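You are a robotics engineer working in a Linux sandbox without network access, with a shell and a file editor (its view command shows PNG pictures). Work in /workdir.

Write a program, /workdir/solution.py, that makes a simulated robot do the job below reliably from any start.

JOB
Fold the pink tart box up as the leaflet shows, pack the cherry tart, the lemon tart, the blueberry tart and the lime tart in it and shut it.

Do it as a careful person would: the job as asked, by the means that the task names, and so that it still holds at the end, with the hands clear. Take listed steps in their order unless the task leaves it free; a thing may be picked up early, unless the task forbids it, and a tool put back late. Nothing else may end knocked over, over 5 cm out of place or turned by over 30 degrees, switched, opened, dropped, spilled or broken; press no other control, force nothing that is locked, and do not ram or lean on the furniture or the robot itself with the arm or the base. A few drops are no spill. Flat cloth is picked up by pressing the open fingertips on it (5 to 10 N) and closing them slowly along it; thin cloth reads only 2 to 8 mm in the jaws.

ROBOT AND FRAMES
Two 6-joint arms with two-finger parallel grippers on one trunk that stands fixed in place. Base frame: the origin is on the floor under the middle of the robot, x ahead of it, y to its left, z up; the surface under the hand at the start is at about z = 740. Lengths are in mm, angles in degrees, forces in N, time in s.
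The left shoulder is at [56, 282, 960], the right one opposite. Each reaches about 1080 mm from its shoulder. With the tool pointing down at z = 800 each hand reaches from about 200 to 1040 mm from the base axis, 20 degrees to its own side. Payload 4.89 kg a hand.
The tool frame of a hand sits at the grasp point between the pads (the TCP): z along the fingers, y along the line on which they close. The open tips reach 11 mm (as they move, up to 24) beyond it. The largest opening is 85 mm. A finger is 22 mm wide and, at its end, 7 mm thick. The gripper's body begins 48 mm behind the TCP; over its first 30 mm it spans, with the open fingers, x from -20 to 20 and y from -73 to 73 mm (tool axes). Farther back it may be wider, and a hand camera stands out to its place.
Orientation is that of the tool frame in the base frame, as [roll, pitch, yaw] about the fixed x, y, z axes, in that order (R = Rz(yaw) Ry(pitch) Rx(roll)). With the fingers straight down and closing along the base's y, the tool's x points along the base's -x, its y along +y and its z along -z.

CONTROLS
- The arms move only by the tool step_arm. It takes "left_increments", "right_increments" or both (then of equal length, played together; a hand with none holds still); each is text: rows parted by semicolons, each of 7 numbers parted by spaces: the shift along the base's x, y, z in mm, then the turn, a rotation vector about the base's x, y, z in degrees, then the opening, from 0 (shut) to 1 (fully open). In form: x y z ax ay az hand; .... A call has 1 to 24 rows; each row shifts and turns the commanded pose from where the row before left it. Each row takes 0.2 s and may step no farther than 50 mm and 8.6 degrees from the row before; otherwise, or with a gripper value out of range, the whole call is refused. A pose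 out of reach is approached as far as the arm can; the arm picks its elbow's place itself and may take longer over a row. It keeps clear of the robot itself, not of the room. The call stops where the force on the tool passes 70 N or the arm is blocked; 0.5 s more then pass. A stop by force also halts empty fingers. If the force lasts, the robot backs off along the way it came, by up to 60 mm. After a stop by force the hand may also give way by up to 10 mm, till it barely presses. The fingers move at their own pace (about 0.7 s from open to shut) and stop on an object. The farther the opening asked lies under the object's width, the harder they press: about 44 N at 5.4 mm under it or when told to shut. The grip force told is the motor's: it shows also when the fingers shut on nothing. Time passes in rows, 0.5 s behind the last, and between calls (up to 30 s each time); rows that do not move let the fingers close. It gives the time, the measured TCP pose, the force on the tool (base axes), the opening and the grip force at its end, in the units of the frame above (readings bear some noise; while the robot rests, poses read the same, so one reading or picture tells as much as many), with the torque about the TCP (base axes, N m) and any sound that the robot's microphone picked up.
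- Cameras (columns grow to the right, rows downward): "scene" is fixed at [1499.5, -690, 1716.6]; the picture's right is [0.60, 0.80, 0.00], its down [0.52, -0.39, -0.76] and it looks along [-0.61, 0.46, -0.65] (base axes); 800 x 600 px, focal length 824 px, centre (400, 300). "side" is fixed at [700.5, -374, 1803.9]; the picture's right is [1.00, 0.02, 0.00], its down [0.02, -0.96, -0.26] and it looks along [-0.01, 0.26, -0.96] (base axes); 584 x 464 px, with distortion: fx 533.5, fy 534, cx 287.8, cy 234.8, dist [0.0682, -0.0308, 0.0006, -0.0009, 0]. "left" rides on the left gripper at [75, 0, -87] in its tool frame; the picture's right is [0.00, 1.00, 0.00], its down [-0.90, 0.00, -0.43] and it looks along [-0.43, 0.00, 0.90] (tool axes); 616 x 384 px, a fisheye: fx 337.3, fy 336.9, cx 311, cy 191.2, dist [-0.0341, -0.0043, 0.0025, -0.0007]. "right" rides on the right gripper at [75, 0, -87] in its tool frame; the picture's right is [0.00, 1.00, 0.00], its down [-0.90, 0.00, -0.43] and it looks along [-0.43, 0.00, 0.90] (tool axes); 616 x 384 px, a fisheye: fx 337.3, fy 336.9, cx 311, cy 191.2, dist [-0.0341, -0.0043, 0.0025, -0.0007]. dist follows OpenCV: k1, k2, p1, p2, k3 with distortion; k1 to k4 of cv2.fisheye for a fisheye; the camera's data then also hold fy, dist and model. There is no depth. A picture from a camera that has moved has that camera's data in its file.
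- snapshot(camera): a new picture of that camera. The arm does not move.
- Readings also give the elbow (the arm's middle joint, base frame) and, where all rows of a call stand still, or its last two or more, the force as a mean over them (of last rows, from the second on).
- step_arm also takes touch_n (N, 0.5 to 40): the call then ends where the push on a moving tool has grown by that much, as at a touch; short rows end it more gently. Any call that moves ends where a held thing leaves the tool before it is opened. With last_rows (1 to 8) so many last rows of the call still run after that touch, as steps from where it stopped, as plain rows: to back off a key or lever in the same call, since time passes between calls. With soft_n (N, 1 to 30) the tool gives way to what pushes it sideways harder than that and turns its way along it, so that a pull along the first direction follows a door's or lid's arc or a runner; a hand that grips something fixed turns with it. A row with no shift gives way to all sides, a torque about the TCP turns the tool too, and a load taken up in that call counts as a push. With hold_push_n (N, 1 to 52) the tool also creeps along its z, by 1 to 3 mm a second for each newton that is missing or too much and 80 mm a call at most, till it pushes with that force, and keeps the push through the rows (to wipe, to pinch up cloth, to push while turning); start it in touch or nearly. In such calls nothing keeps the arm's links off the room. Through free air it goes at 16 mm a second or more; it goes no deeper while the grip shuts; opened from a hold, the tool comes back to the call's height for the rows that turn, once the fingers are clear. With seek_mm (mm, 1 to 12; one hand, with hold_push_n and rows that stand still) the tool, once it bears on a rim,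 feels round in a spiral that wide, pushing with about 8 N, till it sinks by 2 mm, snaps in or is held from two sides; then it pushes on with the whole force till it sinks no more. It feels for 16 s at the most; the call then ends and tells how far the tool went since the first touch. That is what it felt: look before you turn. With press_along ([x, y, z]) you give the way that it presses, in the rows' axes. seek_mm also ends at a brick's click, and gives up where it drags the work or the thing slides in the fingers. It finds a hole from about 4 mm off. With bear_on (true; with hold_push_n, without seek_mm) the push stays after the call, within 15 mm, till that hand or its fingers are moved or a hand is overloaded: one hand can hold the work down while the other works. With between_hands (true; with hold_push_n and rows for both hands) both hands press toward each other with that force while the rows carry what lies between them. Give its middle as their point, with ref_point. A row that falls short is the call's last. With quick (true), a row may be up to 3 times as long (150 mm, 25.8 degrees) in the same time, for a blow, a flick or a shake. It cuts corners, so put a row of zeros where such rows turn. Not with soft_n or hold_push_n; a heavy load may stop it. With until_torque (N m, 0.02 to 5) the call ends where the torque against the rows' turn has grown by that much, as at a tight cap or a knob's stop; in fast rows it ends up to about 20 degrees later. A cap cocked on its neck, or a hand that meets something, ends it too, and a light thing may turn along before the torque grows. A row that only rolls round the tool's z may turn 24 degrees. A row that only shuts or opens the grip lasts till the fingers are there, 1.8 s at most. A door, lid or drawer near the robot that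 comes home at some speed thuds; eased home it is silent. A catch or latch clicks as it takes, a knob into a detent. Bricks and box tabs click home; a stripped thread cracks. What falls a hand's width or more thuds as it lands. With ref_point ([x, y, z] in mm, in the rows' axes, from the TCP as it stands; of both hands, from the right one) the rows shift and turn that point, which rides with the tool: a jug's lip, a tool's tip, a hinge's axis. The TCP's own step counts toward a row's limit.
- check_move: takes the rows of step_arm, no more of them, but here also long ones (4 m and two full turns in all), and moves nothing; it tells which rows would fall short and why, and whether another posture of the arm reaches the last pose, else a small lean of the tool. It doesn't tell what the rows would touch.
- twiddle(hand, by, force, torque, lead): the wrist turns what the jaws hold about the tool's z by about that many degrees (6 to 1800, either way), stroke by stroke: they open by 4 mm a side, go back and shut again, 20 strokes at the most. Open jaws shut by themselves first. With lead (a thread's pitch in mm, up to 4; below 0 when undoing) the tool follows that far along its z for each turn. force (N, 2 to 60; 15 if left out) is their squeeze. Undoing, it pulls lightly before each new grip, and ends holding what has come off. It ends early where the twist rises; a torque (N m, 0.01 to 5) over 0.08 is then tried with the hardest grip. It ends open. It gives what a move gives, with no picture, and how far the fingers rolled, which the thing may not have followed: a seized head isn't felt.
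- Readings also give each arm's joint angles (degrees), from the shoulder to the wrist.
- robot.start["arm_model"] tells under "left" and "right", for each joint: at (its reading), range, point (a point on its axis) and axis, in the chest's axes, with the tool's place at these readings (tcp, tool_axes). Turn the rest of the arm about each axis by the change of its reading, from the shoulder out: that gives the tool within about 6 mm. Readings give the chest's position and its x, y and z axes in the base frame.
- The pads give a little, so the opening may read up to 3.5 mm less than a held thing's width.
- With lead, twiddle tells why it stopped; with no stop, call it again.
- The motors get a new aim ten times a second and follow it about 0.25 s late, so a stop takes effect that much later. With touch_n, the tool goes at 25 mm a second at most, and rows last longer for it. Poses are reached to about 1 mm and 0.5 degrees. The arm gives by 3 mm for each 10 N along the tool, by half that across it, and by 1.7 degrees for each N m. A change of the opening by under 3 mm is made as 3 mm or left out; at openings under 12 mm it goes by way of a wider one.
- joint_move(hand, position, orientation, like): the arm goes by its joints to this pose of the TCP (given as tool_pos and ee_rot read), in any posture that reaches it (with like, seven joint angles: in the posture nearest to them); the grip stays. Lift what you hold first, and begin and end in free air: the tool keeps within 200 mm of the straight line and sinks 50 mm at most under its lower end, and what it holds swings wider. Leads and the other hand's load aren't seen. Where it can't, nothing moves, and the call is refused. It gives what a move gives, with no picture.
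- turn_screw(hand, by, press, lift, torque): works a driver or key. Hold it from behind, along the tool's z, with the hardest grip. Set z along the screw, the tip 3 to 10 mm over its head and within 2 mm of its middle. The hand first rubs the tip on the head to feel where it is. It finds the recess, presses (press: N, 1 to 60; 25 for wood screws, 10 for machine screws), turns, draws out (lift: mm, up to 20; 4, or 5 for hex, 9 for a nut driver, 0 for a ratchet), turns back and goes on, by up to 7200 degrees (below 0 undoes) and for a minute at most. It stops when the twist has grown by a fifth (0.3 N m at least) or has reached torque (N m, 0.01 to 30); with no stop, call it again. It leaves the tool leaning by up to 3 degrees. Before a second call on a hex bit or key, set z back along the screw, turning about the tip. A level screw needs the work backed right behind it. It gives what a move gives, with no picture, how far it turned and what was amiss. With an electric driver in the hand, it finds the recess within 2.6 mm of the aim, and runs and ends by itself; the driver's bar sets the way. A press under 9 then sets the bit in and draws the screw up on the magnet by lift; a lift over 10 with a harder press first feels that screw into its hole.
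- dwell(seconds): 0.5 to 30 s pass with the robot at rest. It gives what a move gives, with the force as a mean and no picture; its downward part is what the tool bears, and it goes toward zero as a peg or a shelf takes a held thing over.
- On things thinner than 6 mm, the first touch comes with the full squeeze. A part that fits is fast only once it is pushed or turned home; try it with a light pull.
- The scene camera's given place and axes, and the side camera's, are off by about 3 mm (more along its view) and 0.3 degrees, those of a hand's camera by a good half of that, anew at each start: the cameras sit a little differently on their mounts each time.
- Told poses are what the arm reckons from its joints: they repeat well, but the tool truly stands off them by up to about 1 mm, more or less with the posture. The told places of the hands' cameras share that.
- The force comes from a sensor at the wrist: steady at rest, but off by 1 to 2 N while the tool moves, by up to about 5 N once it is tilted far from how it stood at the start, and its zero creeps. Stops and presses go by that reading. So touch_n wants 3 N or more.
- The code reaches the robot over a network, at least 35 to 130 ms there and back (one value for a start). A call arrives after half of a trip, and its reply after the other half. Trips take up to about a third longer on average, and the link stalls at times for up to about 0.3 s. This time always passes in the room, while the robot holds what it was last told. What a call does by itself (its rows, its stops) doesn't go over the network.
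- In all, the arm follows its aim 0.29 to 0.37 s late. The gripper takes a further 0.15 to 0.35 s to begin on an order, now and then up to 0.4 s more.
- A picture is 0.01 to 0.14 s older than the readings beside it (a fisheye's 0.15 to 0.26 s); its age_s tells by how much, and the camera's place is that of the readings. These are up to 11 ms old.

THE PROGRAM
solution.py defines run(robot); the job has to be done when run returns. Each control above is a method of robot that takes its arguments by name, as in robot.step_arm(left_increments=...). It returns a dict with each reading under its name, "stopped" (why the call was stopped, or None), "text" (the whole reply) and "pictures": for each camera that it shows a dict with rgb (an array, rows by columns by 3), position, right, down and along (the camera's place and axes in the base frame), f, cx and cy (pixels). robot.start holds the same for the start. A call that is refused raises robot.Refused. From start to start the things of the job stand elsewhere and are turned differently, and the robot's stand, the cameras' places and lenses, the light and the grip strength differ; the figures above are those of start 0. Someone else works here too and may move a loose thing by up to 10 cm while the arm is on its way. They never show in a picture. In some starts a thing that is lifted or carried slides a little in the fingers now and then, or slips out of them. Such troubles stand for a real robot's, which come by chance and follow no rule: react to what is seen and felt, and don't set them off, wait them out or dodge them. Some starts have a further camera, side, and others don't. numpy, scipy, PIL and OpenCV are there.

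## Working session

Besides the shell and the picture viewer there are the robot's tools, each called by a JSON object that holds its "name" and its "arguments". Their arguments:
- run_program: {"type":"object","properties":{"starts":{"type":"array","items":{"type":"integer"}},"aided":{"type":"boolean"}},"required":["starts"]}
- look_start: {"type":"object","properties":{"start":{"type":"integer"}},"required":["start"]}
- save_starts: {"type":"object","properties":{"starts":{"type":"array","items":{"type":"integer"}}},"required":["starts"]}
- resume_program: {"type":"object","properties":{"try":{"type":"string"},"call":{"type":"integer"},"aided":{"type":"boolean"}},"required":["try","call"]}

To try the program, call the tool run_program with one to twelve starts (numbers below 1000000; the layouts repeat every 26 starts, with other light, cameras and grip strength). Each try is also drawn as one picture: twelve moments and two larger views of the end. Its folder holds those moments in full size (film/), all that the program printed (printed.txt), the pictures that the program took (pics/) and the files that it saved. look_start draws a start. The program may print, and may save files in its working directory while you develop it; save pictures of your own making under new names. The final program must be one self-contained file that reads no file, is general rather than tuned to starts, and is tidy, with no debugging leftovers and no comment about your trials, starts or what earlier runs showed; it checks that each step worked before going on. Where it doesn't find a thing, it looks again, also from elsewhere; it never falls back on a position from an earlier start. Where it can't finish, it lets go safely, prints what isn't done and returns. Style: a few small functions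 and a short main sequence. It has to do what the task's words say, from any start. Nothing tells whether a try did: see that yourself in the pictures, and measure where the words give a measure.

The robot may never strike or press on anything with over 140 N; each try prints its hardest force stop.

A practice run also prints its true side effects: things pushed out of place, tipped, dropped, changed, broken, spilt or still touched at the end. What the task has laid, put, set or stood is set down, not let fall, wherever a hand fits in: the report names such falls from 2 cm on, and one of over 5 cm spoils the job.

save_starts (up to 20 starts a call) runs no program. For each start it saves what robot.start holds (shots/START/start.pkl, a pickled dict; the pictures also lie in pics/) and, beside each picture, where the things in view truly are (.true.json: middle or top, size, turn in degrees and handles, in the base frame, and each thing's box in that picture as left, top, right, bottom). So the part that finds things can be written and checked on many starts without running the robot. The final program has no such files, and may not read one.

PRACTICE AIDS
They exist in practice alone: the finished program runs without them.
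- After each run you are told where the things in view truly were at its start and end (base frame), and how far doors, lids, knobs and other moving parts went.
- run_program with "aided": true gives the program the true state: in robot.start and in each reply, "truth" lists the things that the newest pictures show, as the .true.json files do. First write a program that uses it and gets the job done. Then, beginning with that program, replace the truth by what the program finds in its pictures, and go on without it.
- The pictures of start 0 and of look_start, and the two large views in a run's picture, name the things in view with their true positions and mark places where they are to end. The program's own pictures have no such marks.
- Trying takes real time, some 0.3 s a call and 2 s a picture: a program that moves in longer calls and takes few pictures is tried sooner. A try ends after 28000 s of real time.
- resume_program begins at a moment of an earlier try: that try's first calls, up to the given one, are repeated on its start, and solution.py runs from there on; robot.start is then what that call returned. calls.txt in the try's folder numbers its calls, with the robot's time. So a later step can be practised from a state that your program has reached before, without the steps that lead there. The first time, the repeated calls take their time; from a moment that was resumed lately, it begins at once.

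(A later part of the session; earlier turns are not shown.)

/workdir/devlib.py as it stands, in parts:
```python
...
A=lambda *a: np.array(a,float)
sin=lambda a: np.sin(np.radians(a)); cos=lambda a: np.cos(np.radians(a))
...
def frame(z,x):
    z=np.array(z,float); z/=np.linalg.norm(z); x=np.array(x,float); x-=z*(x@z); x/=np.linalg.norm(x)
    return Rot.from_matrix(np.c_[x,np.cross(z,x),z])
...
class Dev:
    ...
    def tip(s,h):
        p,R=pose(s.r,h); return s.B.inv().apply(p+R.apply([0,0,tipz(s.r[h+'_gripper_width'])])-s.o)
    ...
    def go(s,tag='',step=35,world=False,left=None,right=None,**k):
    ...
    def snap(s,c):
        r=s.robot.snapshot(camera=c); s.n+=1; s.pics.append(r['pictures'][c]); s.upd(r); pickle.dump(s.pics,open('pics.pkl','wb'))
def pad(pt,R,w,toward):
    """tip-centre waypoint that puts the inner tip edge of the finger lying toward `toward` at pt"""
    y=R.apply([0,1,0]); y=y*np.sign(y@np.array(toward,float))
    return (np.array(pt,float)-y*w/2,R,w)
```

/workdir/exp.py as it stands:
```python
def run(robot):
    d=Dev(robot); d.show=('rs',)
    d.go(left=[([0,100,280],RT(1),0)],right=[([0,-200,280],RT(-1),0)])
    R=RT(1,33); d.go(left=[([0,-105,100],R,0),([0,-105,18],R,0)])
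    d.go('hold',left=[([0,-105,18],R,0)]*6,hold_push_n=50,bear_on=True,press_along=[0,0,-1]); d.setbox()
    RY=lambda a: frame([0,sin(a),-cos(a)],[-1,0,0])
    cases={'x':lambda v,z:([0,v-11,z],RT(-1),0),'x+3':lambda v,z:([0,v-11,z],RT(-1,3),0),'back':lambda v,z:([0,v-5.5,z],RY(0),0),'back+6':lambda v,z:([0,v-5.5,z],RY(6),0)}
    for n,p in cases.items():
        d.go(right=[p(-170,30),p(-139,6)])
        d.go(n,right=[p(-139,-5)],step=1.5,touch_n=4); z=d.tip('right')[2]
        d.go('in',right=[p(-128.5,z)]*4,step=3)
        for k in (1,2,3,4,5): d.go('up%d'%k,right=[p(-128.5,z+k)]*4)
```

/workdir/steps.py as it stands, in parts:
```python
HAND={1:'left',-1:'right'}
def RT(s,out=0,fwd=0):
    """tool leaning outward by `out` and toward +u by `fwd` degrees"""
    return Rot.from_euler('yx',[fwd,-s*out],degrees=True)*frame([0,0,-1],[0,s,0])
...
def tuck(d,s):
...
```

{"name": "run_program", "arguments": {"starts": [13], "aided": true}}

```text
start 13: the program ran to its end; ended at 66 s after 35 calls; force stops 0; side effects: tart box right side is still touched; picture: runs/013_start13/film.png
truly, at the start (base frame, mm): pink tart box middle [590.0, -87.0, 741.0], turned -91.0 degrees; cherry tart middle [318.0, -133.0, 750.0], turned -30.0 degrees; pink tart box inside top [592.0, -87.0, 743.0], turned -91.0 degrees; lemon tart middle [339.0, 32.0, 750.0], turned -57.0 degrees; blueberry tart middle [1019.0, -149.0, 750.0], turned -27.0 degrees; lime tart middle [1024.0, 45.0, 750.0], turned -154.0 degrees; box leaflet middle [700.0, 241.0, 873.0], turned -3.0 degrees; pink tart box left side middle [592.0, 20.0, 741.0], turned to -0.0 degrees (shut 90.0, open 0.0); pink tart box left back ear middle [704.0, 18.0, 741.0], turned to 0.0 degrees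 (shut 90.0, open 0.0); pink tart box left front ear middle [480.0, 22.0, 741.0], turned to -0.0 degrees (shut 90.0, open 0.0); pink tart box right side middle [588.0, -194.0, 741.0], turned to -0.0 degrees (shut 90.0, open 0.0); pink tart box right front ear middle [476.0, -192.0, 741.0], turned to -0.0 degrees (shut 90.0, open 0.0); pink tart box right back ear middle [700.0, -196.0, 741.0], turned to 0.0 degrees (shut 90.0, open 0.0); pink tart box front wall middle [478.0, -85.0, 741.0], turned to -0.0 degrees (shut 90.0, open 0.0); pink tart box left lid wing middle [815.0, 5.0, 741.0], turned to 0.0 degrees (shut 90.0, open 0.0); pink tart box back wall middle [702.0, -89.0, 741.0], turned to -0.0 degrees (shut 90.0, open 0.0)
truly, at the end (base frame, mm): pink tart box middle [592.0, -87.0, 742.0], turned -91.0 degrees; cherry tart middle [318.0, -133.0, 750.0], turned -30.0 degrees; pink tart box inside top [594.0, -87.0, 743.0], turned -91.0 degrees; lemon tart middle [339.0, 32.0, 750.0], turned -57.0 degrees; blueberry tart middle [1019.0, -149.0, 750.0], turned -27.0 degrees; lime tart middle [1024.0, 45.0, 750.0], turned -154.0 degrees; pink tart box right side middle [590.0, -194.0, 741.0], turned to -0.0 degrees (shut 90.0, open 0.0); pink tart box right back ear middle [701.0, -197.0, 742.0], turned to 0.1 degrees (shut 90.0, open 0.0); pink tart box right front ear middle [477.0, -192.0, 742.0], turned to 0.1 degrees (shut 90.0, open 0.0); pink tart box front wall middle [480.0, -85.0, 742.0], turned to 0.0 degrees (shut 90.0, open 0.0); pink tart box back wall middle [704.0, -90.0, 742.0], turned to 0.0 degrees (shut 90.0, open 0.0); pink tart box wall top middle [451.0, -84.0, 742.0], turned to -0.0 degrees (shut 90.0, open 0.0); pink tart box inner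 wall middle [422.0, -84.0, 742.0], turned to -0.0 degrees (shut 90.0, open 0.0); pink tart box left side middle [594.0, 20.0, 742.0], turned to -0.0 degrees (shut 90.0, open 0.0); pink tart box right lid wing middle [812.0, -189.0, 741.0], turned to 0.0 degrees (shut 90.0, open 0.0); pink tart box left back ear middle [706.0, 17.0, 742.0], turned to 0.0 degrees (shut 90.0, open 0.0)
truly, parts that move: pink tart box left side turns from 90 (shut) to 0 (open) degrees: -0 at the start, -0 to -0 on the way, -0 at the end; pink tart box left back ear turns from 90 (shut) to 0 (open) degrees: 0 at the start, 0 to 0 on the way, 0 at the end; pink tart box left front ear turns from 90 (shut) to 0 (open) degrees: -0 at the start, -0 to -0 on the way, -0 at the end; pink tart box right side turns from 90 (shut) to 0 (open) degrees: -0 at the start, -0 to -0 on the way, -0 at the end; pink tart box right front ear turns from 90 (shut) to 0 (open) degrees: -0 at the start, -0 to 0.1 on the way, 0.1 at the end; pink tart box right back ear turns from 90 (shut) to 0 (open) degrees: 0 at the start, 0 to 0.1 on the way, 0.1 at the end; pink tart box front wall turns from 90 (shut) to 0 (open) degrees: -0 at the start, -0 to -0 on the way, 0 at the end; pink tart box left lid wing turns from 90 (shut) to 0 (open) degrees: 0 at the start, 0 to 0 on the way, 0 at the end
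```

```bash
cd /workdir; ./L
```

```text
/workdir/runs/013_start13
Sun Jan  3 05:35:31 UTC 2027
3 hold l[-0.2 -105.0 7.5] w0/11 F[-12 5 45] | 0 0 2 -91 0 
5 x r[-0.6 -150.0 -0.2] w0/17 F[-0 -1 2] | 1 0 2 -91 0 
6 in r[0.2 -144.0 -0.0] w0/11 F[-1 -13 2] | 1 0 2 -91 0 
7 up1 r[0.3 -144.0 -0.0] w0/11 F[-0 -13 1] | 1 0 2 -91 0 
8 up2 r[0.3 -144.0 -0.0] w0/11 F[0 -13 -2] | 1 0 2 -91 0 
9 up3 r[0.3 -144.0 0.2] w0/11 F[1 -12 -4] | 1 0 2 -91 0 
10 up4 r[-0.1 -140.0 2.8] w0/17 F[-1 -5 -1] | 1 0 2 -91 0 
11 up5 r[0.1 -140.1 3.7] w0/17 F[-1 -4 -2] | 1 0 2 -91 0 
13 x+3 r[0.5 -150.5 0.0] w0/17 F[-0 -0 2] | 1 0 2 -91 0 
14 in r[-0.2 -143.7 0.2] w0/11 F[-0 -13 2] | 1 0 2 -91 0 
15 up1 r[-0.1 -143.6 0.2] w0/11 F[0 -14 0] | 1 0 2 -91 0 
16 up2 r[-0.1 -143.5 0.2] w0/11 F[1 -13 -2] | 1 0 2 -91 0 
17 up3 r[0.0 -143.5 0.3] w0/12 F[2 -13 -5] | 1 0 2 -91 0 
18 up4 r[-0.2 -143.5 1.0] w0/11 F[1 -13 -4] | 2 0 2 -91 0 
19 up5 r[-0.3 -139.1 4.8] w0/17 F[-0 -1 -0] | 2 0 2 -91 0 
21 back r[-0.5 -144.2 -0.2] w0/17 F[-0 -1 2] | 2 0 2 -91 0 
22 in r[-0.1 -137.8 -0.3] w0/16 F[-0 -11 2] | 2 0 2 -91 0 
23 up1 r[-0.1 -137.8 -0.3] w0/17 F[1 -10 -1] | 2 0 2 -91 0 
24 up2 r[-0.0 -137.7 -0.2] w0/16 F[1 -12 -3] | 2 0 2 -91 0 
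25 up3 r[-0.5 -134.0 2.6] w0/17 F[0 -1 1] | 2 0 2 -91 0 
26 up4 r[-0.4 -134.2 3.6] w0/17 F[0 -1 0] | 2 0 2 -91 0 
27 up5 r[-0.1 -134.4 4.4] w0/17 F[0 -1 0] | 2 0 2 -91 0 
29 back+6 r[-0.0 -144.9 0.3] w0/17 F[0 -0 2] | 2 0 2 -91 0 
30 in r[-0.2 -134.3 2.0] w0/16 F[-0 -4 5] | 2 0 2 -91 0 
31 up1 r[0.0 -133.7 2.1] w0/16 F[-1 -3 4] | 2 0 2 -91 0 
32 up2 r[0.1 -133.7 2.3] w0/16 F[-0 -1 1] | 2 0 2 -91 0 
33 up3 r[0.3 -134.0 3.3] w0/16 F[0 -1 0] | 2 0 2 -91 0 
34 up4 r[-0.5 -133.4 3.9] w0/17 F[0 -1 0] | 2 0 2 -91 0 
35 up5 r[-0.1 -133.7 4.7] w0/16 F[0 -1 0] | 2 0 2 -91 0 
```

```bash
cd /workdir
cat >> steps.py <<'E'
def pry(d,s,hinge,out,L,inter,lift,cam,w=70,tilt=5):
    h=HAND[s]; hinge=A(*hinge,0); out=A(*out,0); R=frame(-out*sin(tilt)-[0,0,cos(tilt)],cam)
    p=lambda r,z:pad(hinge+out*r+[0,0,z],R,w,out)
    d.go(**{h:[p(L+7,120),p(L+7,20),p(L+7,6)]})
    d.go('touch',**{h:[p(L+7,-8)]},step=1.5,touch_n=4); z=d.tip(h)[2]-w/2*sin(tilt)+0.1
    d.go('in',**{h:[p(L+7,z+0.3),p(L+3,z+0.3)]+[p(L-inter,z)]*4},step=3)
    d.go('lift',**{h:[p((L-inter)*cos(a),z+(L-inter)*sin(a)) for a in [*np.linspace(0,lift,9)[1:],lift,lift]]})
    z=max(z,-0.5)
    d.go('off',**{h:[p(L+9,z+(L-inter)*sin(lift)),p(L+9,60)]},step=8)
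    return z
def front(d,s):
    h=HAND[s]; L=106.2; v=s*15
    d.show=('fw','wt','iw','rs','ls','rfe','lfe')
    z=pry(d,s,(-86.8,v),(-1,0),L,4.5,28,[0,s,0])
    p=lambda r,z:([-86.8-r-6,v,z],RT(s),0)
    d.go('under',**{h:[p(L+9,50)]*4+[p(L+9,10),p(L+9,z+2),p(L+2,z+2)]},step=12)
    for aa in ((10,20,30),(40,50,60),(70,80,90)):
        d.go('a%d'%aa[-1],**{h:[p((L-2)*cos(a)+1.5*sin(a),z+2+(L-2)*(sin(a)-sin(10))) for a in aa]},step=8)
    q=lambda a,r:p(-3-r*sin(a),z+53+r*cos(a))
    for a,r in ((15,36),(30,36),(50,35),(70,32),(85,30)):
        d.go('roll%d'%a,**{h:[q(a,r)]},step=5)
    d.snap('scene');d.snap(h)
E
cat devlib.py steps.py exp.py > solution.py
```

```text
(no output)
```

{"name": "resume_program", "arguments": {"try": "011_start13", "call": 52, "aided": true}}

```text
start 13: the program ran to its end; ended at 189 s after 35 calls; force stops 0; side effects: tart box right side is still touched; picture: runs/014_start13/film.png
truly, at the start (base frame, mm): pink tart box middle [590.0, -87.0, 741.0], turned -91.0 degrees; cherry tart middle [318.0, -133.0, 750.0], turned -30.0 degrees; pink tart box inside top [592.0, -87.0, 743.0], turned -91.0 degrees; lemon tart middle [339.0, 32.0, 750.0], turned -57.0 degrees; blueberry tart middle [1019.0, -149.0, 750.0], turned -27.0 degrees; lime tart middle [1024.0, 45.0, 750.0], turned -154.0 degrees; box leaflet middle [700.0, 241.0, 873.0], turned -3.0 degrees; pink tart box left side middle [592.0, 20.0, 741.0], turned to -0.0 degrees (shut 90.0, open 0.0); pink tart box left back ear middle [704.0, 18.0, 741.0], turned to 0.0 degrees (shut 90.0, open 0.0); pink tart box left front ear middle [480.0, 22.0, 741.0], turned to -0.0 degrees (shut 90.0, open 0.0); pink tart box right side middle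 [588.0, -194.0, 741.0], turned to -0.0 degrees (shut 90.0, open 0.0); pink tart box right front ear middle [476.0, -192.0, 741.0], turned to -0.0 degrees (shut 90.0, open 0.0); pink tart box right back ear middle [700.0, -196.0, 741.0], turned to 0.0 degrees (shut 90.0, open 0.0); pink tart box front wall middle [478.0, -85.0, 741.0], turned to -0.0 degrees (shut 90.0, open 0.0); pink tart box left lid wing middle [815.0, 5.0, 741.0], turned to 0.0 degrees (shut 90.0, open 0.0); pink tart box back wall middle [702.0, -89.0, 741.0], turned to -0.0 degrees (shut 90.0, open 0.0)
truly, at the end (base frame, mm): pink tart box middle [589.0, -139.0, 763.0], turned -90.0 degrees; cherry tart middle [318.0, -133.0, 750.0], turned -30.0 degrees; pink tart box inside top [591.0, -139.0, 765.0], turned -90.0 degrees; lemon tart middle [339.0, 32.0, 750.0], turned -57.0 degrees; blueberry tart middle [1019.0, -149.0, 750.0], turned -27.0 degrees; lime tart middle [1024.0, 45.0, 750.0], turned -154.0 degrees; pink tart box right side middle [590.0, -243.0, 741.0], turned to 15.3 degrees (shut 90.0, open 0.0); pink tart box right back ear middle [681.0, -242.0, 769.0], turned to 74.1 degrees (shut 90.0, open 0.0); pink tart box right front ear middle [498.0, -243.0, 769.0], turned to 72.8 degrees (shut 90.0, open 0.0); pink tart box back wall middle [702.0, -139.0, 765.0], turned to 3.9 degrees (shut 90.0, open 0.0); pink tart box front wall middle [477.0, -140.0, 764.0], turned to 2.9 degrees (shut 90.0, open 0.0); pink tart box wall top middle [448.0, -140.0, 766.0], turned to -0.0 degrees (shut 90.0, open 0.0); pink tart box left back ear middle [680.0, -81.0, 816.0], turned to 73.5 degrees (shut 90.0, open 0.0); pink tart box left side middle [589.0, -55.0, 810.0], turned to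 62.5 degrees (shut 90.0, open 0.0); pink tart box left front ear middle [498.0, -83.0, 816.0], turned to 73.8 degrees (shut 90.0, open 0.0); pink tart box inner wall middle [420.0, -141.0, 767.0], turned to -0.0 degrees (shut 90.0, open 0.0)
truly, parts that move: pink tart box left side turns from 90 (shut) to 0 (open) degrees: -0 at the start, -0 to 62.5 on the way, 62.5 at the end; pink tart box left back ear turns from 90 (shut) to 0 (open) degrees: 0 at the start, 0 to 73.7 on the way, 73.5 at the end; pink tart box left front ear turns from 90 (shut) to 0 (open) degrees: -0 at the start, -0 to 73.9 on the way, 73.8 at the end; pink tart box right side turns from 90 (shut) to 0 (open) degrees: -0 at the start, -0 to 63.9 on the way, 15.3 at the end; pink tart box right front ear turns from 90 (shut) to 0 (open) degrees: -0 at the start, -0 to 73 on the way, 72.8 at the end; pink tart box right back ear turns from 90 (shut) to 0 (open) degrees: 0 at the start, 0 to 74.3 on the way, 74.1 at the end; pink tart box front wall turns from 90 (shut) to 0 (open) degrees: -0 at the start, -0 to 3.2 on the way, 2.9 at the end; pink tart box left lid wing turns from 90 (shut) to 0 (open) degrees: 0 at the start, 0 to 0 on the way, 0 at the end
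```

```bash
cd /workdir; ./L
```

```text
/workdir/runs/014_start13
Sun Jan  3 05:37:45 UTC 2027
1  l[14.6 66.4 66.3] w22/0 F[-0 1 -0] r[-68.4 -131.2 171.0] w0/16 F[-0 -0 0] | 0 3 2 -90 0 rs=64 stopped in row 3 (left hand): the held thing left the tool; the commanded pose is now the measured o
3 hold l[0.5 -105.6 7.3] w0/11 F[-8 5 45] | -1 -3 34 -90 24 rs=23
5 x r[-0.5 -149.8 -4.4] w0/14 F[-0 -1 2] | 0 0 32 -90 22 rs=22
6 in r[-0.7 -139.3 -3.7] w0/16 F[-0 -1 -0] | 0 1 31 -90 21 rs=21
7 up1 r[-0.3 -139.5 -3.1] w0/15 F[-0 -1 -0] | 0 1 30 -90 21 rs=20
8 up2 r[-1.1 -139.1 -2.3] w0/15 F[0 -2 -0] | 0 2 29 -90 20 rs=20
9 up3 r[-1.0 -139.3 -1.5] w0/16 F[0 -2 -0] | 0 2 29 -90 20 rs=19
10 up4 r[-0.6 -139.2 0.1] w0/15 F[0 -2 0] | 0 2 28 -90 19 rs=19
11 up5 r[-0.7 -139.4 0.8] w0/15 F[0 -2 0] | 0 2 28 -90 19 rs=19
13 x+3 r[-1.0 -149.5 -4.9] w0/16 F[-0 -0 1] | 0 2 27 -90 18 rs=18
14 in r[-0.5 -139.4 -4.4] w0/14 F[-0 -0 1] | 0 2 27 -90 18 rs=18
15 up1 r[-0.5 -139.4 -3.6] w0/14 F[-1 -0 0] | 0 3 26 -90 18 rs=18
16 up2 r[-0.2 -139.4 -2.9] w0/15 F[-1 -0 0] | 0 3 26 -90 18 rs=17
17 up3 r[-0.8 -139.2 -2.1] w0/15 F[-1 0 0] | 0 3 26 -90 17 rs=17
18 up4 r[-0.7 -139.3 -1.1] w0/16 F[-0 0 0] | 0 3 26 -90 17 rs=17
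19 up5 r[-0.3 -139.5 0.3] w0/14 F[-0 0 0] | 0 3 25 -90 17 rs=17
21 back r[-0.2 -144.9 -5.7] w0/15 F[-0 -0 2] | 0 3 25 -90 17 rs=16
22 in r[-0.5 -137.8 -5.6] w0/15 F[-0 -10 1] | 0 3 25 -90 16 rs=16
23 up1 r[-0.6 -137.7 -5.4] w0/15 F[-0 -10 -0] | 0 3 24 -90 16 rs=16
24 up2 r[-0.7 -137.2 -4.1] w0/15 F[0 -9 -1] | 0 3 24 -90 16 rs=16
25 up3 r[-0.7 -137.2 -4.1] w0/15 F[0 -9 -0] | 0 3 24 -90 16 rs=16
26 up4 r[-0.5 -134.0 -1.8] w0/16 F[-0 -1 1] | 0 3 24 -90 16 rs=16
27 up5 r[-0.6 -134.0 -0.9] w0/16 F[-1 -1 0] | 0 3 24 -90 16 rs=16
29 back+6 r[-0.6 -144.3 -5.1] w0/15 F[-0 -0 1] | 0 3 24 -90 16 rs=16
30 in r[-1.0 -136.7 -5.5] w0/14 F[-1 -9 1] | 0 3 24 -90 16 rs=16
31 up1 r[-1.0 -136.6 -5.5] w0/15 F[-0 -8 -1] | 0 3 23 -90 16 rs=15
32 up2 r[-1.0 -134.2 -3.4] w0/15 F[-0 -1 0] | 0 3 23 -90 16 rs=15
33 up3 r[-0.6 -134.2 -2.9] w0/15 F[-1 -1 0] | 0 3 23 -90 15 rs=15
34 up4 r[-0.7 -134.5 -1.7] w0/15 F[-0 -1 0] | 0 3 23 -90 15 rs=15
35 up5 r[-1.1 -134.0 -0.3] w0/14 F[-0 -1 0] | 0 3 23 -90 15 rs=15
```

```bash
cd /workdir && cat devlib.py && cat steps.py && cat exp.py && cat L && ls
```

```text
import numpy as np, pickle, json
from scipy.spatial.transform import Rotation as Rot
A=lambda *a: np.array(a,float)
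sin=lambda a: np.sin(np.radians(a)); cos=lambda a: np.cos(np.radians(a))
def pose(r,h): return np.array(r[h+'_tool_pos'],float), Rot.from_euler('xyz',r[h+'_ee_rot'],degrees=True)
def frame(z,x):
    z=np.array(z,float); z/=np.linalg.norm(z); x=np.array(x,float); x-=z*(x@z); x/=np.linalg.norm(x)
    return Rot.from_matrix(np.c_[x,np.cross(z,x),z])
def tipz(w): return 11+np.sqrt(57.5**2-(w/2-5.7)**2)-44
class Dev:
    def __init__(s,robot):
        s.robot=robot; s.r=robot.start; s.log=open('log.txt','w'); s.pics=[]; s.n=0
        s.cmd={h:[*pose(s.r,h),min(85,s.r[h+'_gripper_width'])] for h in('left','right')}
        s.T={}; s.upd(s.r); s.setbox()
    def P(s,*a): print(*a,file=s.log,flush=True)
    def upd(s,r):
        s.fresh=set()
        for t in r.get('truth',[]):
            n=t['name'].replace('pink tart box','').strip() or 'box'; s.T[n]=t; s.fresh.add(n)
    def setbox(s):
        b=s.T['box']; s.o=A(b['centre'][0],b['centre'][1],740); s.B=Rot.from_euler('z',b['yaw']+90,degrees=True)
    def W(s,tip,R,w):
        R=s.B*R; return s.o+s.B.apply(tip)-R.apply([0,0,tipz(w)]),R,w
    def tip(s,h):
        p,R=pose(s.r,h); return s.B.inv().apply(p+R.apply([0,0,tipz(s.r[h+'_gripper_width'])])-s.o)
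    def rows(s,h,wps,step):
        out=[]
        for p,R,w in wps:
            p0,R0,w0=s.cmd[h]
            d=p-p0; a=(R*R0.inv()).as_rotvec(degrees=True)
            n=int(max(1,np.ceil(np.linalg.norm(d)/step),np.ceil(np.linalg.norm(a)/8)))
            for i in range(n): out.append([*(d/n),*(a/n),(w0+(w-w0)*(i+1)/n)/85])
            s.cmd[h]=[p,R,w]
        return out
    def go(s,tag='',step=35,world=False,left=None,right=None,**k):
        rs={h:s.rows(h,[(np.array(x[0],float),x[1],x[2]) if world else s.W(*x) for x in w],step) for h,w in(('left',left),('right',right)) if w}
        n=max(map(len,rs.values()))
        for h in rs: rs[h]+=[[0]*6+[rs[h][-1][6]]]*(n-len(rs[h]))
        for i in range(0,n,24):
            s.r=s.robot.step_arm(**{h+'_increments':';'.join(' '.join('%.4f'%v for v in r) for r in rs[h][i:i+24]) for h in rs},**k); s.n+=1
            if s.r['stopped']:
                for h in rs: s.cmd[h][:2]=pose(s.r,h)
                break
        s.upd(s.r); s.report(tag,rs)
        return s.r['stopped']
    def dwell(s,t=0.5,tag='dwell',hs=('left','right')):
        s.r=s.robot.dwell(seconds=t); s.n+=1; s.upd(s.r); s.report(tag,hs)
    def report(s,tag,hs):
        for l in s.r['text'].split('\n'):
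            if l.startswith(('stops so','hardest')) and l not in s.seen: s.seen.add(l); s.P(s.n,l)
        if not tag and not s.r['stopped']: return
        ab=lambda n:''.join(x[0] for x in n.split())
        f=lambda v,k=0:' '.join('%.*f'%(k,x) for x in v)
        b=s.T['box']
        s.P(s.n,tag,*[f"{h[0]}[{f(s.tip(h),1)}] w{s.r[h+'_gripper_width']:.0f}/{s.r[h+'_finger_force']:.0f} F[{f(s.B.inv().apply(s.r[h+'_contact_force']))}]" for h in hs],
            '|',f(s.B.inv().apply(A(*b['centre'])-s.o)),'%d %d'%(b['yaw'],b['tilt']),' '.join(f"{ab(n)}={t['now']:.0f}" for n,t in sorted(s.T.items()) if 'now' in t and n in s.fresh and abs(t['now'])>1.5 and (not s.show or ab(n) in s.show)),
            *[l[:100] for l in s.r['text'].split('\n') if not l.startswith(('t:','left_','right_','chest','left joints','right joints','stops so','hardest')) and 'as was asked' not in l])
    show=(); seen=set()
    def hold(s,h,u,v,R,w=85,n=45,z=3):
        s.go(**{h:[([u,v,130],R,w),([u,v,z+25],R,w),([u,v,z+9],R,w)]})
        b=s.B.inv().apply(A(60,420 if h=='left' else -420,0)-s.cmd[h][0]*[1,1,0]); b*=0.1*n/np.linalg.norm(b); b[1]=0
        s.go('hold',**{h:[(A(u,v,z+9)+b*k,R,w) for k in (0,0,0,.25,.5,.75,1,1,1)]},hold_push_n=n,bear_on=True,press_along=[0,0,-1]); s.setbox()
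    def free(s,h,dz=120):
        w=s.cmd[h][2]/85
        s.r=s.robot.step_arm(**{h+'_increments':';'.join(['0 0 %f 0 0 0 %f'%(z,w) for z in [6,6,8]+[(dz-20)/4]*4+[0]*3])}); s.n+=1
        s.cmd[h][:2]=pose(s.r,h); s.upd(s.r)
    def snap(s,c):
        r=s.robot.snapshot(camera=c); s.n+=1; s.pics.append(r['pictures'][c]); s.upd(r); pickle.dump(s.pics,open('pics.pkl','wb'))
def pad(pt,R,w,toward):
    """tip-centre waypoint that puts the inner tip edge of the finger lying toward `toward` at pt"""
    y=R.apply([0,1,0]); y=y*np.sign(y@np.array(toward,float))
    return (np.array(pt,float)-y*w/2,R,w)
HAND={1:'left',-1:'right'}
def RT(s,out=0,fwd=0):
    """tool leaning outward by `out` and toward +u by `fwd` degrees"""
    return Rot.from_euler('yx',[fwd,-s*out],degrees=True)*frame([0,0,-1],[0,s,0])
def park(d,s,u=0):
    d.go(**{HAND[s]:[([u,s*130,140],RT(s),0)]})
def flap(d,s,hinge,out,L,face,inter,lift,top,R=None):
    h=HAND[s]; R=R or RT(s); hinge=A(*hinge,0); out=A(*out,0)
    p=lambda r,z:(hinge+out*(r+face)+[0,0,z],R,0)
    d.go(**{h:[p(L+7,120),p(L+7,20),p(L+7,6)]})
    d.go('touch',**{h:[p(L+7,-8)]},step=1.5,touch_n=3); z=d.tip(h)[2]+0.2
    d.go(**{h:[p(L+7,z+0.3),p(L+3,z+0.3)]})
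    for k in range(3):
        d.go('in',**{h:[p(L-inter,z)]*4},step=3); N=d.B.inv().apply(d.r[h+'_contact_force'])@out
        e=(d.tip(h)-hinge)@out-face-L+0.5
        hinge=hinge+out*e; d.P('edge off',round(e,1))
        if N>1.2*inter: break
    d.go('lift',**{h:[p((L-inter)*cos(a),z+(L-inter)*sin(a)) for a in [*np.linspace(0,lift,11)[1:],lift,lift]]})
    z=max(z,-0.5)
    d.go('under',**{h:[p(L+9,z+(L-inter)*sin(lift)),p(L+9,z+8),p(L+9,z+1.5),p(L+5,z+1.5),p(L+2,z+1.5)]},step=8)
    return p,z
def side(d,s,top=137):
    L=51.7;h=HAND[s]
    p,z=flap(d,s,(0,s*81.3),(0,s),L,11,8,40,top)
    d.go('a90',**{h:[p((L-1)*cos(a)+1.5*sin(a),z+1.5+(L-1)*(sin(a)-sin(14))) for a in np.linspace(14,90,12)]})
    d.go('top',**{h:[p(40*cos(a)+1.5*sin(a),z+1.5+40*sin(a)-1.5*cos(a)) for a in [*np.linspace(95,top,6),top,top]]})
    d.go('rel',**{h:[p(0,42),p(28,42),p(35,60),p(35,90)]},step=10)
def ear(d,s,e,top=150,th=72):
    h=HAND[s]; R=RT(s,5)
    e2=A(0,s*cos(th),sin(th)); n=A(0,-s*sin(th),cos(th)); U=A(e,0,0)
    def p(a,hh=26,r=38):
        off=1.5+11*abs(cos(a))+7*abs(sin(a))
        return (A(e*83.3,s*81.3,1.5)+hh*e2+r*(cos(a)*U+sin(a)*n)-off*(-sin(a)*U+cos(a)*n),R,0)
    d.go(**{h:[p(-15,90),p(-15,40),p(-15)]})
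    d.go('ear90',**{h:[p(a) for a in np.linspace(0,90,8)]})
    d.go('eartop',**{h:[p(a) for a in np.linspace(100,top,6)]})
    d.go('earrel',**{h:[p(a) for a in np.linspace(top,60,6)]+[p(60,95)]})
def front(d,s):
    h=HAND[s]; L=106.2; v=s*15
    d.show=('fw','wt','iw','rs','ls','rfe','lfe')
    p,z=flap(d,s,(-86.8,v),(-1,0),L,7,4,28,0)
    for aa in ((10,20,30),(40,50,60),(70,80,90)):
        d.go('a%d'%aa[-1],**{h:[p((L-2)*cos(a)+1.5*sin(a),z+1.5+(L-2)*(sin(a)-sin(10))) for a in aa]},step=8)
    q=lambda a,r:p(-3-r*sin(a),z+53+r*cos(a))
    for a,r in ((15,36),(30,36),(50,35),(70,32),(85,30)):
        d.go('roll%d'%a,**{h:[q(a,r)]},step=5)
    d.snap('scene');d.snap(h)

def tuck(d,s):
    h=HAND[s]; v=s*15; R=RT(s)
    d.show=('fw','wt','iw','rs','ls','rfe','lfe')
    g=lambda ui,z,w:([ui-w/2,v,z],R,w)   # ui: pad face of the inner finger
    t=d.tip(h)
    d.go('open',**{h:[g(t[0],t[2],w) for w in (8,15,22,29,36,43,43,43)]})
    for z in (50,44,38): d.go('down',**{h:[g(t[0],z,43)]},step=3)
    for ui,z,w in ((-58,30,32),(-60,22,30),(-66,20,23),(-72,19,17),(-76,19,13),(-79,19,10),(-80,19,7)):
        d.go('pinch',**{h:[g(ui,z,w)]*3},step=2)
    d.go('rel',**{h:[g(-64,19,40)]*4+[g(-64,100,40)]}); d.snap(h); d.snap('scene')
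def pry(d,s,hinge,out,L,inter,lift,cam,w=70,tilt=5):
    h=HAND[s]; hinge=A(*hinge,0); out=A(*out,0); R=frame(-out*sin(tilt)-[0,0,cos(tilt)],cam)
    p=lambda r,z:pad(hinge+out*r+[0,0,z],R,w,out)
    d.go(**{h:[p(L+7,120),p(L+7,20),p(L+7,6)]})
    d.go('touch',**{h:[p(L+7,-8)]},step=1.5,touch_n=4); z=d.tip(h)[2]-w/2*sin(tilt)+0.1
    d.go('in',**{h:[p(L+7,z+0.3),p(L+3,z+0.3)]+[p(L-inter,z)]*4},step=3)
    d.go('lift',**{h:[p((L-inter)*cos(a),z+(L-inter)*sin(a)) for a in [*np.linspace(0,lift,9)[1:],lift,lift]]})
    z=max(z,-0.5)
    d.go('off',**{h:[p(L+9,z+(L-inter)*sin(lift)),p(L+9,60)]},step=8)
    return z
def front(d,s):
    h=HAND[s]; L=106.2; v=s*15
    d.show=('fw','wt','iw','rs','ls','rfe','lfe')
    z=pry(d,s,(-86.8,v),(-1,0),L,4.5,28,[0,s,0])
    p=lambda r,z:([-86.8-r-6,v,z],RT(s),0)
    d.go('under',**{h:[p(L+9,50)]*4+[p(L+9,10),p(L+9,z+2),p(L+2,z+2)]},step=12)
    for aa in ((10,20,30),(40,50,60),(70,80,90)):
        d.go('a%d'%aa[-1],**{h:[p((L-2)*cos(a)+1.5*sin(a),z+2+(L-2)*(sin(a)-sin(10))) for a in aa]},step=8)
    q=lambda a,r:p(-3-r*sin(a),z+53+r*cos(a))
    for a,r in ((15,36),(30,36),(50,35),(70,32),(85,30)):
        d.go('roll%d'%a,**{h:[q(a,r)]},step=5)
    d.snap('scene');d.snap(h)
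def run(robot):
    d=Dev(robot); d.show=('rs',)
    d.go(left=[([0,100,280],RT(1),0)],right=[([0,-200,280],RT(-1),0)])
    R=RT(1,33); d.go(left=[([0,-105,100],R,0),([0,-105,18],R,0)])
    d.go('hold',left=[([0,-105,18],R,0)]*6,hold_push_n=50,bear_on=True,press_along=[0,0,-1]); d.setbox()
    RY=lambda a: frame([0,sin(a),-cos(a)],[-1,0,0])
    cases={'x':lambda v,z:([0,v-11,z],RT(-1),0),'x+3':lambda v,z:([0,v-11,z],RT(-1,3),0),'back':lambda v,z:([0,v-5.5,z],RY(0),0),'back+6':lambda v,z:([0,v-5.5,z],RY(6),0)}
    for n,p in cases.items():
        d.go(right=[p(-170,30),p(-139,6)])
        d.go(n,right=[p(-139,-5)],step=1.5,touch_n=4); z=d.tip('right')[2]
        d.go('in',right=[p(-128.5,z)]*4,step=3)
        for k in (1,2,3,4,5): d.go('up%d'%k,right=[p(-128.5,z+k)]*4)
#!/bin/bash
D=$(ls -d /workdir/runs/* | tail -1); echo $D; date; tail -n ${1:-200} $D/log.txt
L
cam.py
devlib.py
exp.py
kin.py
pics
runs
shots
solution.py
start0
steps.py
summ.py
t.py
truth.py
```

```bash
cd /workdir && cat cam.py kin.py truth.py summ.py; ls tries 2>/dev/null | head -30
```

```text
import numpy as np, cv2
def project(c,P):
    P=np.asarray(P,float)-np.array(c['position'])
    x,y,z=P@np.array(c['right']),P@np.array(c['down']),P@np.array(c['along'])
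    m=c.get('model'); k=c.get('dist')
    if m=='fisheye':
        r=np.hypot(x,y)+1e-9; t=np.arctan2(r,z); td=t*(1+k[0]*t**2+k[1]*t**4+k[2]*t**6+k[3]*t**8)
        a,b=x/r*td,y/r*td
    else:
        a,b=x/z,y/z
        if m=='radial':
            r2=a*a+b*b; s=1+k[0]*r2+k[1]*r2**2+k[4]*r2**3
            a,b=a*s+2*k[2]*a*b+k[3]*(r2+2*a*a), b*s+k[2]*(r2+2*b*b)+2*k[3]*a*b
    return np.stack([c['f']*a+c['cx'],c.get('fy',c['f'])*b+c['cy']],-1)
def ortho(c,o,ang,ur,vr,z,s):
    u=np.arange(ur[0],ur[1],1/s); v=np.arange(vr[1],vr[0],-1/s)
    U,V=np.meshgrid(u,v); ca,sa=np.cos(np.radians(ang)),np.sin(np.radians(ang))
    P=np.stack([o[0]+U*ca-V*sa,o[1]+U*sa+V*ca,U*0+z],-1)
    q=project(c,P).astype(np.float32)-0.5
    return cv2.remap(c['rgb'],q[...,0],q[...,1],cv2.INTER_CUBIC)
import numpy as np
from scipy.spatial.transform import Rotation as Rot
Z=np.array([0,0,1.])
def links(s,p,R):
    """capsules (a,b,r) of arm s (+1 left) with the TCP at p,R (matrix); None if out of reach"""
    base=np.array([60,420.*s,960]); z=R[:,2]; w=p-242*z; d=w-base; r=np.hypot(d[0],d[1])
    if r<140: return None
    h=np.arctan2(d[1],d[0])+s*np.arcsin(134/r)
    f=np.array([np.cos(h),np.sin(h),0]); out=s*np.cross(Z,f)
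    l=s*np.cross(z,out); l/=np.linalg.norm(l)
    w2=w-100*l; w1=w2+127*out
    a,b=(w1-base)@f,w1[2]-960; D=np.hypot(a,b)
    if D>816: return None
    q=np.arctan2(b,a)+np.arccos((425**2+D*D-392**2)/(850*D))
    e=base+425*(np.cos(q)*f+np.sin(q)*Z)
    cam=p+R@[75,0,-95]
    return [(base-138*out,e-138*out,55),(e-138*out,e-27*out,55),(e-7*out,w1,38),(w1+20*out,w2,40),(w2-20*l,w,40),(w-20*z,p-95*z,42),(cam,cam,28),(p+R@[0,50,-70],p+R@[0,-50,-70],23)],D
def leafpts(c,yaw):
    R=Rot.from_euler('z',yaw,degrees=True)
    return np.array(c[:2]+[740.]),R
def leafdist(P,c,yaw,run=151):
    o,R=leafpts(c,yaw); q=R.inv().apply(P-o)+[0,96.5,0]
    L=np.hypot(run,265); e=np.array([0,run,265])/L; n=np.array([0,-265,run])/L
    t=q@e
    return np.sqrt(np.maximum(abs(q[:,0])-210,0)**2+(t-np.clip(t,0,L))**2+(q@n)**2)
def clear(caps,c,yaw):
    t=np.linspace(0,1,25)[:,None]
    return [leafdist(a+(b-a)*t,c,yaw).min()-r for a,b,r in caps]
import json,glob,pickle
def load(s):
    th={}
    for f in glob.glob(f'shots/{s}/pics/*.true.json'):
        for t in json.load(open(f))['things']: th[t['name']]=t
    if s%26==15: th.setdefault('box leaflet',dict(centre=[905,90,873],yaw=-42))
    return th,pickle.load(open(f'shots/{s}/start.pkl','rb'))
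import json,glob,pickle,os
import numpy as np
for s in range(26):
    th={}
    for f in glob.glob(f'shots/{s}/pics/*.true.json'):
        for t in json.load(open(f))['things']: th[t['name']]=t
    d=pickle.load(open(f'shots/{s}/start.pkl','rb'))
    b=th['pink tart box']; th.setdefault('box leaflet',dict(centre=None,yaw=None,size=None))
    print(s,list(d['pictures']),b['centre'],b['size'],b['yaw'],'leaf',th['box leaflet']['centre'],th['box leaflet']['yaw'],th['box leaflet']['size'], 'chest',d['chest position'])
    print('    ',[(n[:3],th[n]['centre'][:2],th[n]['size'][0]) for n in th if n.endswith('tart')],[n for n in th if not n.endswith('tart') and not n.startswith('pink') and n!='box leaflet'], d['pictures']['scene']['position'], d['left_tool_pos'],d['right_tool_pos'])
```

```bash
cd /workdir && cat > exp.py <<'E'
def run(robot):
    d=Dev(robot); d.n=52
    d.snap('right'); front(d,-1); tuck(d,-1)
E
cat devlib.py steps.py exp.py > solution.py; ls runs
```

```text
003_start0
004_start0
005_start0
006_start0
007_start13
008_start13
009_start13
010_start13
011_start13
012_start13
013_start13
014_start13
```

{"name": "resume_program", "arguments": {"try": "011_start13", "call": 52, "aided": true}}

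```text
start 13: the program ran to its end; ended at 176 s after 31 calls; force stops 0; side effects: tart box is still touched; picture: runs/015_start13/film.png
truly, at the start (base frame, mm): pink tart box middle [590.0, -87.0, 741.0], turned -91.0 degrees; cherry tart middle [318.0, -133.0, 750.0], turned -30.0 degrees; pink tart box inside top [592.0, -87.0, 743.0], turned -91.0 degrees; lemon tart middle [339.0, 32.0, 750.0], turned -57.0 degrees; blueberry tart middle [1019.0, -149.0, 750.0], turned -27.0 degrees; lime tart middle [1024.0, 45.0, 750.0], turned -154.0 degrees; box leaflet middle [700.0, 241.0, 873.0], turned -3.0 degrees; pink tart box left side middle [592.0, 20.0, 741.0], turned to -0.0 degrees (shut 90.0, open 0.0); pink tart box left back ear middle [704.0, 18.0, 741.0], turned to 0.0 degrees (shut 90.0, open 0.0); pink tart box left front ear middle [480.0, 22.0, 741.0], turned to -0.0 degrees (shut 90.0, open 0.0); pink tart box right side middle [588.0, -194.0, 741.0], turned to -0.0 degrees (shut 90.0, open 0.0); pink tart box right front ear middle [476.0, -192.0, 741.0], turned to -0.0 degrees (shut 90.0, open 0.0); pink tart box right back ear middle [700.0, -196.0, 741.0], turned to 0.0 degrees (shut 90.0, open 0.0); pink tart box front wall middle [478.0, -85.0, 741.0], turned to -0.0 degrees (shut 90.0, open 0.0); pink tart box left lid wing middle [815.0, 5.0, 741.0], turned to 0.0 degrees (shut 90.0, open 0.0); pink tart box back wall middle [702.0, -89.0, 741.0], turned to -0.0 degrees (shut 90.0, open 0.0)
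truly, at the end (base frame, mm): pink tart box middle [591.0, -138.0, 741.0], turned -90.0 degrees; cherry tart middle [318.0, -133.0, 750.0], turned -30.0 degrees; pink tart box inside top [593.0, -138.0, 743.0], turned -90.0 degrees; lemon tart middle [339.0, 32.0, 750.0], turned -57.0 degrees; blueberry tart middle [1019.0, -149.0, 750.0], turned -27.0 degrees; lime tart middle [1024.0, 45.0, 750.0], turned -154.0 degrees; pink tart box left side middle [591.0, -45.0, 764.0], turned to 62.5 degrees (shut 90.0, open 0.0); pink tart box left back ear middle [682.0, -69.0, 777.0], turned to 73.7 degrees (shut 90.0, open 0.0); pink tart box right front ear middle [500.0, -206.0, 777.0], turned to 73.0 degrees (shut 90.0, open 0.0); pink tart box back wall middle [704.0, -138.0, 741.0], turned to 0.0 degrees (shut 90.0, open 0.0); pink tart box left front ear middle [500.0, -70.0, 777.0], turned to 73.9 degrees (shut 90.0, open 0.0); pink tart box front wall middle [479.0, -139.0, 742.0], turned to -0.0 degrees (shut 90.0, open 0.0); pink tart box wall top middle [450.0, -139.0, 742.0], turned to 6.9 degrees (shut 90.0, open 0.0); pink tart box right back ear middle [683.0, -206.0, 776.0], turned to 74.3 degrees (shut 90.0, open 0.0); pink tart box inner wall middle [422.0, -139.0, 745.0], turned to -1.5 degrees (shut 90.0, open 0.0); pink tart box right side middle [592.0, -231.0, 765.0], turned to 63.9 degrees (shut 90.0, open 0.0)
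truly, parts that move: pink tart box left side turns from 90 (shut) to 0 (open) degrees: -0 at the start, -0 to 62.5 on the way, 62.5 at the end; pink tart box left back ear turns from 90 (shut) to 0 (open) degrees: 0 at the start, 0 to 73.7 on the way, 73.7 at the end; pink tart box left front ear turns from 90 (shut) to 0 (open) degrees: -0 at the start, -0 to 73.9 on the way, 73.9 at the end; pink tart box right side turns from 90 (shut) to 0 (open) degrees: -0 at the start, -0 to 63.9 on the way, 63.9 at the end; pink tart box right front ear turns from 90 (shut) to 0 (open) degrees: -0 at the start, -0 to 73 on the way, 73 at the end; pink tart box right back ear turns from 90 (shut) to 0 (open) degrees: 0 at the start, 0 to 74.3 on the way, 74.3 at the end; pink tart box front wall turns from 90 (shut) to 0 (open) degrees: -0 at the start, -0 to 6.3 on the way, -0 at the end; pink tart box left lid wing turns from 90 (shut) to 0 (open) degrees: 0 at the start, 0 to 0 on the way, 0 at the end
```

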